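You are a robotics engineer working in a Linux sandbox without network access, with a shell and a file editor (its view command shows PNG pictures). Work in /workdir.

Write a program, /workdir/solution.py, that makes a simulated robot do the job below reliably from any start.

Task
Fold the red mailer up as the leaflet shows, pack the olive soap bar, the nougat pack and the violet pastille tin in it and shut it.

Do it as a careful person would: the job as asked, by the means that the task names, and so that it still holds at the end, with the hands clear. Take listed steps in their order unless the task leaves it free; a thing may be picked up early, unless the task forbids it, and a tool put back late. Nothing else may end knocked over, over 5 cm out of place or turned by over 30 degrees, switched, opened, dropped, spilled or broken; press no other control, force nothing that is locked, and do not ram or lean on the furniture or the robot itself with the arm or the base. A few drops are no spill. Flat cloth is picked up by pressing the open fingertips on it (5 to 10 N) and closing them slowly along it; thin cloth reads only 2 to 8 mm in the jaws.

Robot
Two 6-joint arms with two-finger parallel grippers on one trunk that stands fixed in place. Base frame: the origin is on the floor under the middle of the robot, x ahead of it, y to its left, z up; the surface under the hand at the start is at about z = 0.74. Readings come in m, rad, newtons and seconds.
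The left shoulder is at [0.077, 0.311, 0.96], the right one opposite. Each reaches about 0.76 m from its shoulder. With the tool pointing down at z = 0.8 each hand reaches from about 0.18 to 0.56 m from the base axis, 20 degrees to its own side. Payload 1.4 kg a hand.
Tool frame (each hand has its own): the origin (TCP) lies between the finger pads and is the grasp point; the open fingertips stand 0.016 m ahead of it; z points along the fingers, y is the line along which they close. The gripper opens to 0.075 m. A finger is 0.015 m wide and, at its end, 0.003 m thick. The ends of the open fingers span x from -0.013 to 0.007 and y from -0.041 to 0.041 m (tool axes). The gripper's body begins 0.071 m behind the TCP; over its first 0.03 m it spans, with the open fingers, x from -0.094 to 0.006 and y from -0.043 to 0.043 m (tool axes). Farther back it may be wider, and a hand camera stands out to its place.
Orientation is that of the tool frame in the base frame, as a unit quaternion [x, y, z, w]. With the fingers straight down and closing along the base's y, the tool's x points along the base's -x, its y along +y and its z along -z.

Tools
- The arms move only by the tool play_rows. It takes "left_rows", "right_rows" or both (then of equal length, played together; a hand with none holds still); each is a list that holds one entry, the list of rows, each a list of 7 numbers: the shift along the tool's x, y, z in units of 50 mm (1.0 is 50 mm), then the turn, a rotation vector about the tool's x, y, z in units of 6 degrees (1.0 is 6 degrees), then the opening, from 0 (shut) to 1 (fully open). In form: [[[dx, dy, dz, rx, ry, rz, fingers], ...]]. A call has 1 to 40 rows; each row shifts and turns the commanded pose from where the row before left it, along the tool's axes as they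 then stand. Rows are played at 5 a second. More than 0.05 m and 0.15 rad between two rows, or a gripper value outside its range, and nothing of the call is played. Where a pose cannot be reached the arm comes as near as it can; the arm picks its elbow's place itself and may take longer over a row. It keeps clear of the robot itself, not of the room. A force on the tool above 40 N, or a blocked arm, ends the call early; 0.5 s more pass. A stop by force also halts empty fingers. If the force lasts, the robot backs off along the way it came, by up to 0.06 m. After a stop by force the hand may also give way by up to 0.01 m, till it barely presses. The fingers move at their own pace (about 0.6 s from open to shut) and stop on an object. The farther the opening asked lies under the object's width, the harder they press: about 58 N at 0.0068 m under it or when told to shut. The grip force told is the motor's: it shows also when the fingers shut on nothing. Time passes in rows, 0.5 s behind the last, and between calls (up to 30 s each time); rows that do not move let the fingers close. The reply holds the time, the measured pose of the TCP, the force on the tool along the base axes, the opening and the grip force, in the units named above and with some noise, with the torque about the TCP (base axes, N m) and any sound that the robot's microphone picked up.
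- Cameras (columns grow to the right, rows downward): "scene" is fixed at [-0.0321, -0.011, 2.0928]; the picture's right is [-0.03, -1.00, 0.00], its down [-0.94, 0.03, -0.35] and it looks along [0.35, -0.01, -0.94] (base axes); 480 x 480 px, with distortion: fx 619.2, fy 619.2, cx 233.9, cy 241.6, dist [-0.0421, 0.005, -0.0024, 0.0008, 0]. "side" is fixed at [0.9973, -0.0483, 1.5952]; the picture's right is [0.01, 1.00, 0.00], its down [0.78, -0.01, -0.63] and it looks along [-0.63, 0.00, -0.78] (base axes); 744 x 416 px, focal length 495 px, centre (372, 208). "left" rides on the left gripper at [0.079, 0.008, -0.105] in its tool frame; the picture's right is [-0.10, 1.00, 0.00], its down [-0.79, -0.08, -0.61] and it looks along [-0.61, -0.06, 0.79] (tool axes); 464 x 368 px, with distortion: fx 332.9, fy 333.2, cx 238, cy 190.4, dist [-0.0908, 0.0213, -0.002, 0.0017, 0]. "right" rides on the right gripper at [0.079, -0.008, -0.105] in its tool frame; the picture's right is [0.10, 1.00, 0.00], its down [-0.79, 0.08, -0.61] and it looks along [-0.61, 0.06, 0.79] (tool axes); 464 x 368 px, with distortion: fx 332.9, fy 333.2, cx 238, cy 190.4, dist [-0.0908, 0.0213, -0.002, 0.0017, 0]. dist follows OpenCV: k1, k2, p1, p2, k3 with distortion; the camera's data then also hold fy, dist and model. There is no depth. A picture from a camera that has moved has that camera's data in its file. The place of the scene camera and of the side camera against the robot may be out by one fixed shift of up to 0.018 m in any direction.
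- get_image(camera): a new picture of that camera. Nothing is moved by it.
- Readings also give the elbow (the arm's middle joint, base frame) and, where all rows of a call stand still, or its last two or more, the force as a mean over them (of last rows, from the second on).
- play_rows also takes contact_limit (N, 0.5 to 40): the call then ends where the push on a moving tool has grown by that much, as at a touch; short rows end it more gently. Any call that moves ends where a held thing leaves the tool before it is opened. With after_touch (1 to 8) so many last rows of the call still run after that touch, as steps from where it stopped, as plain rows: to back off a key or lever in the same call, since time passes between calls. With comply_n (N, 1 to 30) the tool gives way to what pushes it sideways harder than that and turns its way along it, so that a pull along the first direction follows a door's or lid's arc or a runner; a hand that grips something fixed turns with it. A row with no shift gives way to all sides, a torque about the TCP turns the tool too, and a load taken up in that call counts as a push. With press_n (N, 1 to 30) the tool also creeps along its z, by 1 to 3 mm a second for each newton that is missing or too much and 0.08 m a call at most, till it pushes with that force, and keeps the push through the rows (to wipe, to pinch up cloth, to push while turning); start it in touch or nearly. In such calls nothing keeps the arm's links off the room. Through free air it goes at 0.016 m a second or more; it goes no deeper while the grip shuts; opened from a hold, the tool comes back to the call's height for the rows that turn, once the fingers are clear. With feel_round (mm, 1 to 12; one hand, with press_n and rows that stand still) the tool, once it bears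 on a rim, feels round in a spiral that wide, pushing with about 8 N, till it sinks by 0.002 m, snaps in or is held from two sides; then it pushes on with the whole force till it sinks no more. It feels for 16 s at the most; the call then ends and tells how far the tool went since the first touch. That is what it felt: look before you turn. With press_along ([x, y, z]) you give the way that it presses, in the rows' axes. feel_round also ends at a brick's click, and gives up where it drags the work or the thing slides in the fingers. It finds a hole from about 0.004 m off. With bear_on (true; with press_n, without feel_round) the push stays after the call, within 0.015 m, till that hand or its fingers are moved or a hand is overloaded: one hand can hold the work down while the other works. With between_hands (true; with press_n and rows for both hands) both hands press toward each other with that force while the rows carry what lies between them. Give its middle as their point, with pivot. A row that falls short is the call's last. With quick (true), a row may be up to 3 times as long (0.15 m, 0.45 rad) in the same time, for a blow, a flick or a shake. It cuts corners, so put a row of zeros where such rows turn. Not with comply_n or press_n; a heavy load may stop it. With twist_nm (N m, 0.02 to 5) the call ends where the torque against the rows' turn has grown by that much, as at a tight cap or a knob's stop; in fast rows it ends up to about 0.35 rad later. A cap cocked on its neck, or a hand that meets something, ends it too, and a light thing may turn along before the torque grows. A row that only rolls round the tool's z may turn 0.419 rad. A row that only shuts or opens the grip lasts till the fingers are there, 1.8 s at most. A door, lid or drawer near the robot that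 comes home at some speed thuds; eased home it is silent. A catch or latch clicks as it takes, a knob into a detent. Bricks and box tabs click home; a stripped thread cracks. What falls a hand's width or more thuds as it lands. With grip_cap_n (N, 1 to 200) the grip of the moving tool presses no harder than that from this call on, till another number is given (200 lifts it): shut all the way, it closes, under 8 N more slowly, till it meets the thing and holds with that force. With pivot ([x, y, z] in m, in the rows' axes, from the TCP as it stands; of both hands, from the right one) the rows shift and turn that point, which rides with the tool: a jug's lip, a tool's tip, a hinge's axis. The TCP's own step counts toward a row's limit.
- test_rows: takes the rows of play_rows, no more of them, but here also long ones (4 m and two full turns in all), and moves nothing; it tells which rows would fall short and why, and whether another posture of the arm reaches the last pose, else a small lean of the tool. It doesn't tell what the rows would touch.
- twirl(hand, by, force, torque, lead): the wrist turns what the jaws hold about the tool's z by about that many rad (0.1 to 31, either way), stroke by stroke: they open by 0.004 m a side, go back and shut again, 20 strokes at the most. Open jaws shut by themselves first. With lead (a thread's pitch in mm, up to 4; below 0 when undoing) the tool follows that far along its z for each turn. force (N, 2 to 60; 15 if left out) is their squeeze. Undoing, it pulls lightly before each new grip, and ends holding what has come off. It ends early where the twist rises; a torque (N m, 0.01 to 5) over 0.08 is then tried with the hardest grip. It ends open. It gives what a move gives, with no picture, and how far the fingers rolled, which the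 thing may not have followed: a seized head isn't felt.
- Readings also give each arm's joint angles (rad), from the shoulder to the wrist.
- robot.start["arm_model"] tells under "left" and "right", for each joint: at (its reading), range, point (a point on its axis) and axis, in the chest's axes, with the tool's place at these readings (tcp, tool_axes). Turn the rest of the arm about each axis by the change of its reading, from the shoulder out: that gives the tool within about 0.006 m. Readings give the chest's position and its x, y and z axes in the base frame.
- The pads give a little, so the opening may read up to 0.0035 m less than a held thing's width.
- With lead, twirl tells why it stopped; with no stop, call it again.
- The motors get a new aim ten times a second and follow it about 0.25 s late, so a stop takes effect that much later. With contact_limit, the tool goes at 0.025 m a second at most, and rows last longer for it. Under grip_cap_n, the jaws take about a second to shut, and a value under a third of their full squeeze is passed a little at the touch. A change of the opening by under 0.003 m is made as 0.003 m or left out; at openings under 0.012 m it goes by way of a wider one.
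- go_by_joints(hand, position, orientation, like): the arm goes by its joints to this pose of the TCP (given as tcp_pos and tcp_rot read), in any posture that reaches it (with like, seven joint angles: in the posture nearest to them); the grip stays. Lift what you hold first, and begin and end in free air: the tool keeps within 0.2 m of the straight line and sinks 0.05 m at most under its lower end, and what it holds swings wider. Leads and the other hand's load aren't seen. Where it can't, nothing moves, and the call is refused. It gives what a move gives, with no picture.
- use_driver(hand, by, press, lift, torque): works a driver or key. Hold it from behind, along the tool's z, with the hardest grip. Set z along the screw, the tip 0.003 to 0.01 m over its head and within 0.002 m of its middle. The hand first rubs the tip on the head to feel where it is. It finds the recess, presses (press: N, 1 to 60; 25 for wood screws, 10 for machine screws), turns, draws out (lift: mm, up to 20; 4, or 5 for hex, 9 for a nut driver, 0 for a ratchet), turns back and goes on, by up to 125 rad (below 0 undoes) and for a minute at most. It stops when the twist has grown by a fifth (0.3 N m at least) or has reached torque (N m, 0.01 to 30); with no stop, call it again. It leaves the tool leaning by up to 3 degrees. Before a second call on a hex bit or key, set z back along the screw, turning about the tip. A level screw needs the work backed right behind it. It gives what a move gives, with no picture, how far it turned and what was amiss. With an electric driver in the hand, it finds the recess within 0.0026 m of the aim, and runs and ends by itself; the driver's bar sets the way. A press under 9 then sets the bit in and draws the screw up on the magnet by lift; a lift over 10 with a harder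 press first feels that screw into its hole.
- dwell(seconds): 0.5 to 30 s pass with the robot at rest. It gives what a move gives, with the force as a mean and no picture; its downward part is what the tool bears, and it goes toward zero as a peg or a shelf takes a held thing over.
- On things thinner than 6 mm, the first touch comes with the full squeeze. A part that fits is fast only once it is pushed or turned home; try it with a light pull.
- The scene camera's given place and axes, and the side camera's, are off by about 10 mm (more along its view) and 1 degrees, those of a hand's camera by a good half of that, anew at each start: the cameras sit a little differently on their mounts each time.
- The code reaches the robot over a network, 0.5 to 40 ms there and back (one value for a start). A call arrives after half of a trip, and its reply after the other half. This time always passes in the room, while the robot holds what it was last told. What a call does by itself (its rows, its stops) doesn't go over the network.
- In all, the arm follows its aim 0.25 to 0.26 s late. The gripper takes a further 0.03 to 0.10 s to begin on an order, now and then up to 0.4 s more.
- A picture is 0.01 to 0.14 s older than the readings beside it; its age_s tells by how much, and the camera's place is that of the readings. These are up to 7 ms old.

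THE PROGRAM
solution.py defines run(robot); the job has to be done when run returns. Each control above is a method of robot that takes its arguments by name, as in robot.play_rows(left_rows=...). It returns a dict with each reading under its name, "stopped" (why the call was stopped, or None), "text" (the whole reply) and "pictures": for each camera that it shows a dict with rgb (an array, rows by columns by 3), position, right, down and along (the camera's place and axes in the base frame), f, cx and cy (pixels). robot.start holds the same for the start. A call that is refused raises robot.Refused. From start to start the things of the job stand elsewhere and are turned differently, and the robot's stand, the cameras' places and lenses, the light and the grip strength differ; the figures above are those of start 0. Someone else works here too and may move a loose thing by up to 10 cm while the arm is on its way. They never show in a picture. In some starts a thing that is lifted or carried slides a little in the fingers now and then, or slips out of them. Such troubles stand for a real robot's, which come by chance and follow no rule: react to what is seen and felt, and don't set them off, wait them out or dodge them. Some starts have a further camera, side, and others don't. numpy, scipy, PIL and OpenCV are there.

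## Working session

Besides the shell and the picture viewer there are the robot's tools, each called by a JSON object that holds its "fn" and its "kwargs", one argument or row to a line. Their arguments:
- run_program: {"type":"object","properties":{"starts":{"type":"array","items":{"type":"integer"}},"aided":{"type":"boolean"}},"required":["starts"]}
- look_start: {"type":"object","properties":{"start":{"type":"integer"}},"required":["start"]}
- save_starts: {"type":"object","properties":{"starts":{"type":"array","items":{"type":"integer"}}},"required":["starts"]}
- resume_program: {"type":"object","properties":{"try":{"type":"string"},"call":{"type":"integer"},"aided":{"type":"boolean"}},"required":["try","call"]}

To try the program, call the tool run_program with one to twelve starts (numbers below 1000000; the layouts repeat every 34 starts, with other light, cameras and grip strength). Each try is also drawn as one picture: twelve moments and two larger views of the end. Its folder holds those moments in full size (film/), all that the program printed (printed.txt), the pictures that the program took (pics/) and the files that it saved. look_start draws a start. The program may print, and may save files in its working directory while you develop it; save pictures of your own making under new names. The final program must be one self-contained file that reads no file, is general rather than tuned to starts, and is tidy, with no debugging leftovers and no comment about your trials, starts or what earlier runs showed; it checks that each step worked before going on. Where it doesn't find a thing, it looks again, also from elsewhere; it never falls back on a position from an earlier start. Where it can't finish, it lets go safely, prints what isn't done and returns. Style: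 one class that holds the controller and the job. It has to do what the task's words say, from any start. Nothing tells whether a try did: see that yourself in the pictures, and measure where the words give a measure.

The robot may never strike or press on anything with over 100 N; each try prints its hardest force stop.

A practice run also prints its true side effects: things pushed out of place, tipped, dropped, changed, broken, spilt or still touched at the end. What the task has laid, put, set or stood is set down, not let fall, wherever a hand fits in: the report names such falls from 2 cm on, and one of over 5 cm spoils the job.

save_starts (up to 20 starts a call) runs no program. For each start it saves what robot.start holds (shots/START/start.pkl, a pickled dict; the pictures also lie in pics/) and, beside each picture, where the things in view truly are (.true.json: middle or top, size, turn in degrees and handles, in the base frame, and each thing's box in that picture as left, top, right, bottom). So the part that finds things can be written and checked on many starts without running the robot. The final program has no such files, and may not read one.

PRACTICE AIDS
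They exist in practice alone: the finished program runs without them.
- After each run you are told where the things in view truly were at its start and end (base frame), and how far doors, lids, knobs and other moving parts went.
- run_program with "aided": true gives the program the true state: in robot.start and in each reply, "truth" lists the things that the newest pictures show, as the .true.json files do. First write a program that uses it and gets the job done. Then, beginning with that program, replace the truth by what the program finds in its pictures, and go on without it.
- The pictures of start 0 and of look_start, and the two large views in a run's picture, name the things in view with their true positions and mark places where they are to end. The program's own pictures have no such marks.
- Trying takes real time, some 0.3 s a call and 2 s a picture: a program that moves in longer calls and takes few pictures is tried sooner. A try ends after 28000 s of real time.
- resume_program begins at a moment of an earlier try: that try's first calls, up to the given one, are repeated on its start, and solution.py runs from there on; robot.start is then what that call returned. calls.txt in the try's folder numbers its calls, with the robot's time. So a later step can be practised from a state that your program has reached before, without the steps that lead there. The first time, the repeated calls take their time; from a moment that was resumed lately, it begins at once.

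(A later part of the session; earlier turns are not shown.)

View /workdir/runs/067_start2/film.png

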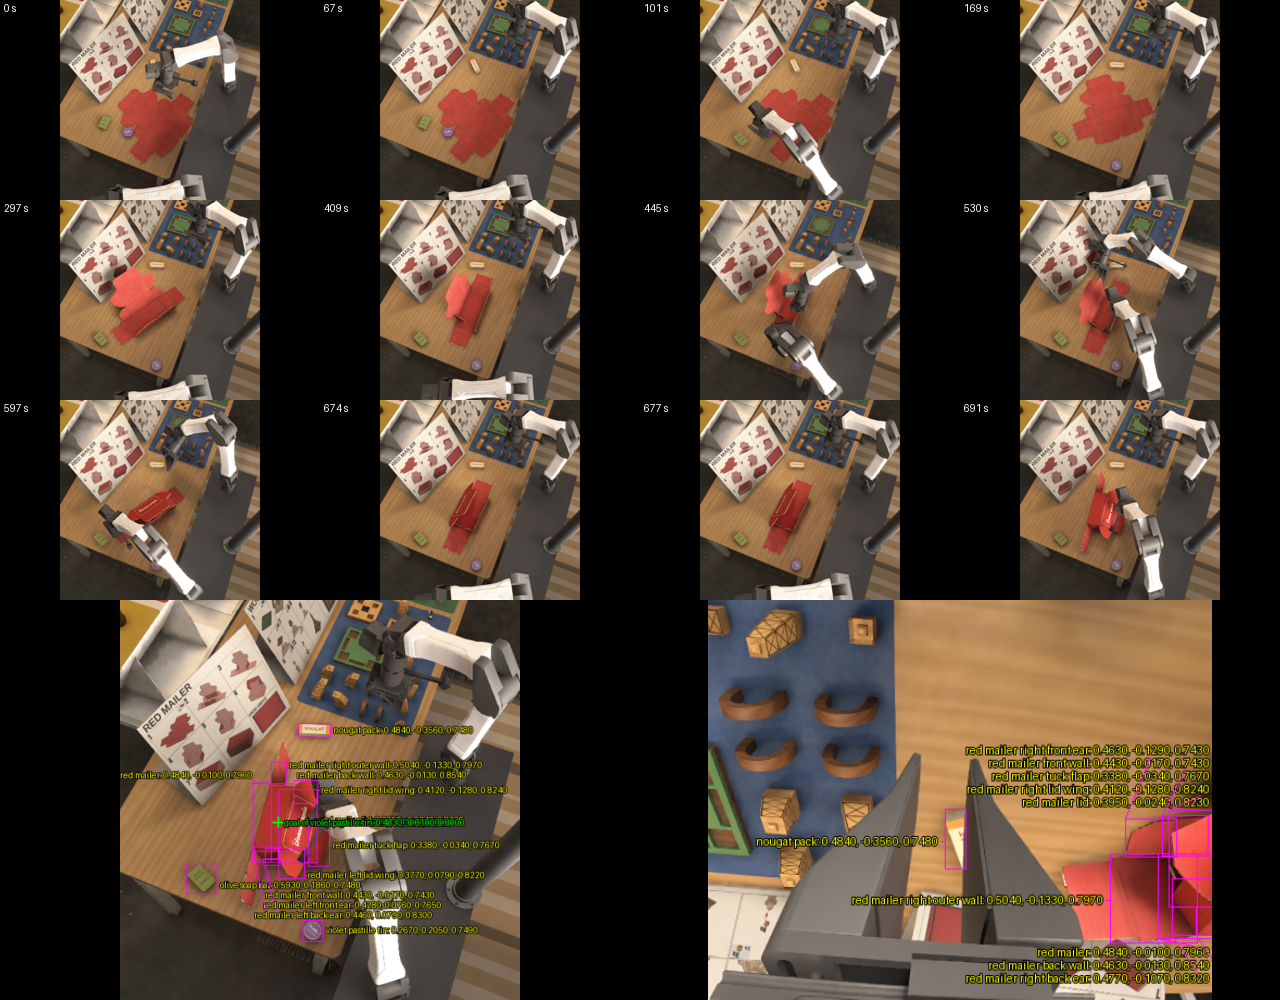

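```bash
cd /workdir; ls; ls src dev; wc -l src/*
```

```text
__pycache__
dev
pics
runs
shots
solution.py
src
start0
tmp
dev:
base.py
data.py
e1.py
e2.py
e3.py
e4.py
fake.py
full.py
harness.py
harness_old.py
kin.py
l2
lg
mk.py
mk.sh
mont.py
reach.py
x1.py
x10.py
x11.py
x12.py
x13.py
x14.py
x15.py
x16.py
x17.py
x18.py
x19.py
x2.py
x20.py
x21.py
x22.py
x23.py
x24.py
x25.py
x3.py
x4.py
x5.py
x6.py
x7.py
x8.py
x9.py
y1.py

src:
00_head.py
10_arm.py
15_hand.py
17_route.py
20_see.py
22_track.py
25_table.py
30_cal.py
40_fold.py
42_plan.py
45_goods.py
50_steps.py
60_job.py
   155 src/00_head.py
   195 src/10_arm.py
    21 src/15_hand.py
    96 src/17_route.py
   211 src/20_see.py
    84 src/22_track.py
   115 src/25_table.py
   143 src/30_cal.py
   180 src/40_fold.py
    44 src/42_plan.py
   198 src/45_goods.py
   272 src/50_steps.py
   107 src/60_job.py
  1821 total
```

```bash
cd /workdir; cat src/00_head.py src/10_arm.py src/15_hand.py
```

```text
"""Folds the red mailer as its leaflet shows, packs the three goods into it and shuts it.

Places on the mailer are given in its own frame: a runs from the middle of the floor toward the lid, b to the left,
z up from the table. Angles are in degrees unless they are joint angles.
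"""
import collections
import contextlib
import itertools
import re

import cv2
import numpy as np
from scipy.ndimage import binary_fill_holes, distance_transform_edt, map_coordinates, median_filter, minimum_filter
from scipy.optimize import least_squares, minimize
from scipy.spatial import ConvexHull, KDTree
from scipy.spatial.transform import Rotation

TABLE = 0.74
CARD = 0.003
SIDE = {'left': 1.0, 'right': -1.0}
OTHER = {'left': 'right', 'right': 'left'}

# The arm: joint ranges, link masses (kg), the motors' stiffness (N m per rad), and how far each joint gives under load
# unseen by its motor (rad per N m).
JOINT_LOW = np.array([-2.583, -1.536, 0.035, -1.536, 0.035, -2.059])
JOINT_HIGH = np.array([3.019, 2.059, 3.054, 1.536, 3.107, 2.059])
LINK_MASS = np.array([1.2, 1.0, 0.4, 0.8])
JOINT_STIFFNESS = np.array([55.0, 78.0, 54.0, 14.0, 11.5, 11.5])
JOINT_GIVE = np.radians([0.0, 0.06, 0.1, 0.35, 0.0, 0.0])
TOOL_DOWN = np.diag([-1.0, 1.0, -1.0])
TIP = np.array([0.001, 0.0, 0.016])
WRIST_TO_TIP = np.array([0.044, 0.0, 0.1663]) + TIP
JAW = 0.075
FREE = np.zeros(3)
UP = np.array([0.0, 0.0, 1.0])

# The goods: width and length, and their colours against the table's (log of red/green, green/blue and green).
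GOODS = {
    'soap bar': (0.046, 0.07, [(-0.28, 0.14, 0.0)]),
    'pastille tin': (0.05, 0.05, [(0.05, -0.62, -0.1), (0.1, -0.95, -0.5)]),
    'nougat pack': (0.032, 0.095, [(-0.15, -0.2, 0.4), (0.13, 0.27, 0.15)]),
}
THICK = 0.017
# How each is packed: its place (a, b) on the floor, the heading of its length, the tool's pitch, the tilt that keeps
# the hand off the walls, and the grip (N). The tuck flap needs room along the front, the wings along the sides.
PACKING = {
    'soap bar': (0.0, 0.051, 0, 33, 18, 10),
    'pastille tin': (-0.019, -0.025, 0, 20, 0, 10),
    'nougat pack': (0.032, -0.021, 90, 18, 22, 6.5),
}
# Where each step is done, in their order: the mailer's heading, how far left of the bare strip's middle it should be,
# and the range of y in which the arms reach.
STATIONS = {
    'blank': (-62, 0.06, -0.06, 0.1), 'overbend': (-105, 0.06, -0.015, 0.1), 'back': (-30, 0.03, -0.05, 0.07),
    'left ears': (0, 0, -0.08, 0.03), 'right ears': (0, 0, -0.03, 0.08),
    'right wall': (-8, 0, -0.02, 0.08), 'left wall': (8, 0, -0.09, 0.04), 'packing': (0, 0, -0.02, 0.02),
    'left wing': (8, 0, -0.03, 0), 'right wing': (-8, 0, 0, 0.03), 'lid': (6, 0, -0.02, 0.03),
}


def turn(axis, degrees):
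    """Rotation matrix about an axis, given as 'x', 'y', 'z' or a unit vector."""
    axis = np.eye(3)['xyz'.index(axis)] if isinstance(axis, str) else np.asarray(axis, float)
    return cv2.Rodrigues(axis * np.radians(degrees))[0]


def about(axis, angles):
    """Rotation matrices about axis 0, 1 or 2, one for each of the angles (rad)."""
    i, j = (axis + 1) % 3, (axis + 2) % 3
    matrices = np.zeros((*np.shape(angles), 3, 3))
    matrices[..., axis, axis] = 1
    matrices[..., i, i] = matrices[..., j, j] = np.cos(angles)
    matrices[..., j, i] = np.sin(angles)
    matrices[..., i, j] = -matrices[..., j, i]
    return matrices


def spin(vector):
    """Rotation matrix of a rotation vector."""
    return cv2.Rodrigues(np.asarray(vector, float))[0]


def spin_of(matrix):
    """Rotation vector of a rotation matrix."""
    return Rotation.from_matrix(matrix).as_rotvec()


def wrap(degrees, period=360.0):
    return (degrees + period / 2) % period - period / 2


def cutting_pattern():
    """Each panel's parent, the way (a, b) it points from its crease, the crease's place and its outline, in metres."""
    def whole(half):
        return half + [(a, -b) for a, b in reversed(half) if b]

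    notch = [(-106.6, 0), (-108.3, 6), (-112.6, 9.6), (-117.2, 10.5)]
    panels = {
        'floor': (None, (-1, 0), -54, whole([(-54, 93.3), (54, 93.3)])),
        'front': ('floor', (-1, 0), 54, whole(notch + [(-117.2, 90), (-54, 90)])),
        'back': ('floor', (1, 0), 54, whole([(54, 90), (117, 90)])),
        'lid': ('back', (1, 0), 117, whole([(117, 82), (221.6, 82)])),
        'flap': ('lid', (1, 0), 221.6,
                 whole([(221.6, 77.7), (259, 77.7), (270, 74.2), (277.3, 65.6), (279.5, 56.4)])),
    }
    ear = [(56.8, 90), (56.8, 136), (61, 140.1), (99.3, 140.1), (113.6, 114.8), (115.2, 90)]
    halves = {
        'front ear': ('front', 90, [(-a, b) for a, b in ear]),
        'back ear': ('back', 90, ear),
        'outer': ('floor', 93.3, [(-55.8, 93.3), (-55.8, 157.5), (55.8, 157.5), (55.8, 93.3)]),
        'top': ('{} outer', 156.3, [(-51.8, 156.3), (-51.6, 163), (51.6, 163), (51.8, 156.3)]),
        'inner': ('{} top', 163, [(-51.6, 163), (-48.5, 223.8), (48.5, 223.8), (51.6, 163)]),
        'wing': ('lid', 82, [(118.3, 82), (119.7, 90), (124.8, 101), (134, 113.2), (148, 125.8), (164.2, 136.3),
                             (197, 136.3), (216, 82)]),
    }
    for (side, sign), (name, (parent, crease, outline)) in itertools.product(SIDE.items(), halves.items()):
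        panels[f'{side} {name}'] = (parent.format(side), (0, sign), crease, [(a, sign * b) for a, b in outline])
    return {name: (parent, np.array([*way, 0.0]), crease / 1000, np.array([(a, b, 0.0) for a, b in outline]) / 1000)
            for name, (parent, way, crease, outline) in panels.items()}


PANELS = cutting_pattern()


class Hindered(Exception):
    """One attempt at a step went wrong."""


class MailerJob:
    def __init__(self, robot):
        self.robot = robot
        self.reading = robot.start
        self.offset = {hand: np.zeros(6) for hand in SIDE}
        self.base = {hand: (np.zeros(3), np.eye(3)) for hand in SIDE}
        self.sent = {hand: self.read_pose(hand) for hand in SIDE}
        self.trim = {hand: np.zeros(3) for hand in SIDE}
        self.goal = {hand: (*self.pose(hand), self.width(hand) / JAW, FREE) for hand in SIDE}
        self.calibrated = False
        self.clicks = 0
        self.load = None
        self.latched = dict.fromkeys(SIDE, False)
        self.mount = {}
        for name, picture in robot.start['pictures'].items():
            place, axes = self.stated_pose(picture)
            tip, tool = self.read_pose(name) if name in SIDE else (np.zeros(3), np.eye(3))
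            self.mount[name] = (tool.T @ (place - tip), tool.T @ axes)
        self.fixed = [name for name in self.mount if name not in SIDE]
        self.box = np.zeros(3)
        self.fold = dict.fromkeys(PANELS, 0.0)
        self.rim = self.rim_points()
        self.wood = {}
        self.near, self.left, self.right, self.far = 0.0, 0.7, -0.7, np.array([(-1.0, 1.2), (1.0, 1.2)])
        self.goods, self.packed = {}, {}
        self.chance = np.random.default_rng(0)

    # ------------------------------------------------------------------ the arms' geometry

    @staticmethod
    def forward(hand, joints):
        """Fingertip, tool axes and the places of shoulder, elbow and both wrist joints at these joint angles."""
        s, joints = SIDE[hand], np.moveaxis(joints, -1, 0)
        axes = about(2, -s * joints[0])
        shoulder = np.array([0.06, 0.3 * s, 0.96]) + axes @ [0.02, 0, 0]
        axes = axes @ about(1, joints[1])
        elbow = shoulder + axes @ [0, 0, 0.264]
        axes = axes @ about(1, joints[2] - np.pi / 2)
        knuckle = elbow + axes @ [0.245, 0, 0.06]
        axes = axes @ about(1, joints[3] - np.pi / 2)
        wrist = knuckle + axes @ [0, 0, -0.074]
        axes = axes @ about(0, s * (joints[4] - np.pi / 2)) @ about(2, s * joints[5]) @ TOOL_DOWN
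        return wrist + axes @ WRIST_TO_TIP, axes, np.stack([shoulder, elbow, knuckle, wrist], axis=-2)

    @staticmethod
    def inverse(hand, tip, axes):
        """Joint angles for a pose, and what is left of the arm's stretch (m; below zero: out of reach)."""
        s = SIDE[hand]
        wrist = tip - axes @ WRIST_TO_TIP - [0.06, 0.3 * s, 0.96]
        swing = np.arctan2(wrist[1], wrist[0])
        rest = spin([0, 0, -swing]) @ axes @ TOOL_DOWN
        pitch = np.arctan2(rest[0, 2], rest[2, 2])
        lean = -np.arcsin(np.clip(rest[1, 2], -1, 1))
        roll = np.arctan2(rest[1, 0], rest[1, 1])
        out = np.hypot(wrist[0], wrist[1]) - 0.02 + 0.074 * np.sin(pitch)
        up = wrist[2] + 0.074 * np.cos(pitch)
        upper, lower, span = 0.264, np.hypot(0.245, 0.06), np.hypot(out, up)
        bend = np.arccos(np.clip((span ** 2 - upper ** 2 - lower ** 2) / (2 * upper * lower), -1, 1))
        lift = np.arctan2(out, up) - np.arctan2(lower * np.sin(bend), upper + lower * np.cos(bend))
        elbow = bend + np.arctan2(0.06, 0.245)
        joints = np.array([-s * swing, lift, elbow, pitch + np.pi - lift - elbow, np.pi / 2 + s * lean, s * roll])
        return joints, upper + lower - span

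    def sag(self, hand, joints):
        """How far the links hang beyond their motors under their own weight."""
        _, axes, chain = self.forward(hand, joints)
        centres = np.vstack([(chain[:-1] + chain[1:]) / 2, chain[3] + axes @ [0.01, 0, 0.06]])
        outward = spin([0, 0, -SIDE[hand] * joints[0]])[:, 0]
        torque = [9.81 * LINK_MASS[i:] @ ((centres[i:] - chain[i]) @ outward) for i in range(3)]
        return JOINT_GIVE * [0, *torque, 0, 0]

    def read_joints(self, hand):
        return np.delete(self.reading[f'{hand}_joint angles'], 2)

    def read_pose(self, hand):
        """The fingertip's pose as the motors tell it."""
        return self.forward(hand, self.read_joints(hand))[:2]

    def true_pose(self, hand, joints):
        """The fingertip's true pose at these angles of the motors."""
        tip, axes, _ = self.forward(hand, joints + self.offset[hand] + self.sag(hand, joints))
        shift, tilt = self.base[hand]
        return shift + tilt @ tip, tilt @ axes

    def pose(self, hand):
        return self.true_pose(hand, self.read_joints(hand))

    def motor_joints(self, hand, tip, axes):
        """The motors' angles that bring the fingertip truly to a pose, and the least room (rad) to any limit."""
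        shift, tilt = self.base[hand]
        joints, stretch = self.inverse(hand, tilt.T @ (tip - shift), tilt.T @ axes)
        joints = joints - self.offset[hand] - self.sag(hand, joints)
        elbow_room = joints[2] - np.arctan2(0.06, 0.245) - 0.2 if stretch > 0 else -0.2 + 10 * stretch
        return joints, min((joints - JOINT_LOW).min(), (JOINT_HIGH - joints).min(), elbow_room)

    # ------------------------------------------------------------------ moving

    def take(self, reply):
        if 'left_tcp_pos' in reply:
            self.reading = reply
        self.clicks += str(reply.get('heard')).count('click')
        return reply

    def force(self, hand):
        return np.array(self.reading[f'{hand}_ft_force'])

    def width(self, hand):
        return self.reading[f'{hand}_grip_width']

    def wait(self, seconds):
        self.take(self.robot.dwell(seconds=seconds))

    def command(self, hand, tip, axes, force):
        """The pose to ask of the soft motors so that the fingertip truly comes to this one and pushes with a force."""
        joints = self.motor_joints(hand, tip + self.trim[hand], axes)[0]
        if np.any(force):
            tip = self.forward(hand, joints)[0]
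            torque = np.array([(self.forward(hand, joints + 1e-5 * unit)[0] - tip) @ force for unit in np.eye(6)]) / 1e-5
            joints = joints + torque * (1 / JOINT_STIFFNESS + JOINT_GIVE)
        return self.forward(hand, np.clip(joints, JOINT_LOW + 0.005, JOINT_HIGH - 0.005))[:2]

    def rows(self, paths):
        """For paths of equal length: each hand's rows, the pose that each row asks for, and the pose that it serves."""
        rows, asked, served = {hand: [] for hand in paths}, {hand: [self.sent[hand]] for hand in paths}, []
        for index, poses in enumerate(zip(*paths.values())):
            steps = []
            for hand, (tip, axes, opening, force) in zip(paths, poses):
                (was_tip, was_axes), (tip, axes) = asked[hand][-1], self.command(hand, tip, axes, force)
                centre = was_tip - was_axes @ TIP
                steps.append((hand, was_axes, centre, was_axes.T @ (tip - axes @ TIP - centre),
                              spin_of(was_axes.T @ axes), float(np.clip(opening, 0, 1))))
            parts = 1 + int(max(max(np.linalg.norm(step[3]) / 0.048, np.linalg.norm(step[4]) / 0.145) for step in steps))
            served += [index] * parts
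            for (hand, axes, centre, shift, rotation, opening), part in itertools.product(steps, range(parts)):
                rows[hand].append([*(spin(-rotation * part / parts) @ shift / parts / 0.05).tolist(),
                                   *(np.degrees(rotation) / parts / 6).tolist(), opening])
                turned = axes @ spin(rotation * (part + 1) / parts)
                asked[hand].append((centre + axes @ shift * (part + 1) / parts + turned @ TIP, turned))
        return rows, asked, served

    def play(self, paths, lives=4, **options):
        """Plays a list of poses (tip, axes, opening, force) for each hand, one a row.

        It goes on after a row that falls short, and where only card has slid from the jaws."""
        length = max(map(len, paths.values()))
        paths = {hand: [(*pose, FREE)[:4] for pose in path + path[-1:] * (length - len(path))]
                 for hand, path in paths.items()}
        rows, asked, served = self.rows(paths)
        for first in range(0, len(served), 40):
            reply = self.take(self.robot.play_rows(**{f'{hand}_rows': [rows[hand][first:first + 40]] for hand in rows},
                                                   **options))
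            early = reply['stopped'] or ''.join(re.findall(r'out of reach.*', reply['text']))
            row = re.search(r'row (\d+)', early)
            done = min(first + (int(row[1]) if row else 40), len(served))
            for hand in paths:
                self.sent[hand], self.goal[hand] = asked[hand][done], paths[hand][served[done - 1]]
            if not early:
                continue
            rest = {hand: path[served[done - 1] + 1:] for hand, path in paths.items()}
            if reply['stopped']:
                self.sent = {hand: self.read_pose(hand) for hand in SIDE}
                rest = {hand: [self.goal[hand], *rest.get(hand, [])] for hand in SIDE}
            if not lives or reply['stopped'] and (self.load or 'left the tool' not in early):
                self.sent = {hand: self.read_pose(hand) for hand in SIDE}
                self.goal = {hand: (*self.pose(hand), self.goal[hand][2], FREE) for hand in SIDE}
                raise Hindered(early)
            if all(rest.values()):
                self.play(rest, lives - 1, **options)
            return

    def line(self, hand, way, step=0.02, swing=6.0):
        """Poses along straight lines through the way's poses; None, or a part left out, keeps what was."""
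        tip, axes, opening, force = self.goal[hand]
        path = []
        for pose in way:
            to_tip, to_axes, to_opening, to_force = (
                old if new is None else new for old, new in itertools.zip_longest((tip, axes, opening, force), pose))
            rotation = spin_of(axes.T @ to_axes)
            count = int(np.ceil(max(np.linalg.norm(to_tip - tip) / step, np.linalg.norm(to_force - force) / 4,
                                    np.degrees(np.linalg.norm(rotation)) / swing, 1) - 1e-6))
            path += [(tip + (to_tip - tip) * t, axes @ spin(rotation * t), opening + (to_opening - opening) * t,
                      force + (to_force - force) * t) for t in np.arange(1, count + 1) / count]
            tip, axes, opening, force = np.array(to_tip, float), to_axes, to_opening, np.array(to_force, float)
        return path

    def move(self, hand, *way, step=0.02, **options):
        self.play({hand: self.line(hand, way, step)}, **options)

    def shift(self, hand, by, step=0.02):
        """Eases off any force and moves the hand straight."""
        self.move(hand, (None, None, None, FREE), (self.goal[hand][0] + by,), step=step)

    def grip(self, hand, opening, **options):
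        tip, axes, _, force = self.goal[hand]
        self.play({hand: [(tip, axes, opening, force)] * 2}, **options)

    def settle(self, hand, within=0.0012):
        """In free air: trims the command till the hand has truly come to its goal."""
        for _ in range(4):
            miss = self.goal[hand][0] - self.pose(hand)[0]
            if np.linalg.norm(miss) < within:
                return
            if np.linalg.norm(miss) > 0.014:
                self.sent[hand], self.trim[hand] = self.read_pose(hand), FREE
            else:
                self.trim[hand] = np.clip(self.trim[hand] + miss, -0.012, 0.012)
            self.play({hand: [self.goal[hand]]})
        if np.linalg.norm(self.goal[hand][0] - self.pose(hand)[0]) > 0.008:
            raise Hindered(f'the {hand} hand does not get to its place')

    def catch_up(self, hand, way, most=8.0):
        """Under load: pushes harder along a way till the hand is at its goal."""
        for _ in range(3):
            lag, force = (self.goal[hand][0] - self.pose(hand)[0]) @ way, self.goal[hand][3]
            if abs(lag) < 0.003 or (force @ way) * np.sign(lag) >= most:
                break
            self.move(hand, (None, None, None, force + way * np.clip(180 * lag, -3, 3)))

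    def aim(self, yaw=0.0, pitch=0.0, roll=0.0):
        """Tool axes as lean gives them, in the mailer's frame."""
        return self.lean(yaw + self.box[2], pitch, roll)

    # ------------------------------------------------------------------ the hand's shape

    @staticmethod
    def finger_points(opening):
        """Points on both fingers, in tool axes from between the tips."""
        back = np.arange(0, 0.0661, 0.003)
        wide = np.interp(back, [0, 0.03, 0.048, 0.06, 0.066], [0.015, 0.036, 0.055, 0.075, 0.098])
        thick = np.interp(back, [0, 0.025, 0.05, 0.066], [0.0025, 0.007, 0.014, 0.021])
        return np.array([(0.005 - w * i, side * (opening * JAW / 2 + t * j + 1e-6), -s)
                         for s, w, t in zip(back, wide, thick) for i in np.linspace(0, 1, 5) for j in (0, 1)
                         for side in (-1, 1)])

    @staticmethod
    def body_points():
        """Points on the gripper's body, the wrist and the camera's arm, in tool axes from between the tips."""
        block = itertools.product(np.linspace(-0.095, 0.005, 7), np.linspace(-0.043, 0.043, 6), (-0.075, -0.1, -0.117))
        ring = [(np.cos(t), np.sin(t)) for t in np.arange(8) * np.pi / 4]
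        wrist = [(-0.045 + 0.033 * c, 0.033 * s, -z) for c, s in ring for z in (0.135, 0.16, 0.185, 0.21)]
        arm = [(x, 0.02 * c, -0.135 + 0.02 * s) for c, s in ring for x in (0.0, 0.025, 0.05, 0.075, 0.1)]
        return np.array([*block, *wrist, *arm])
```

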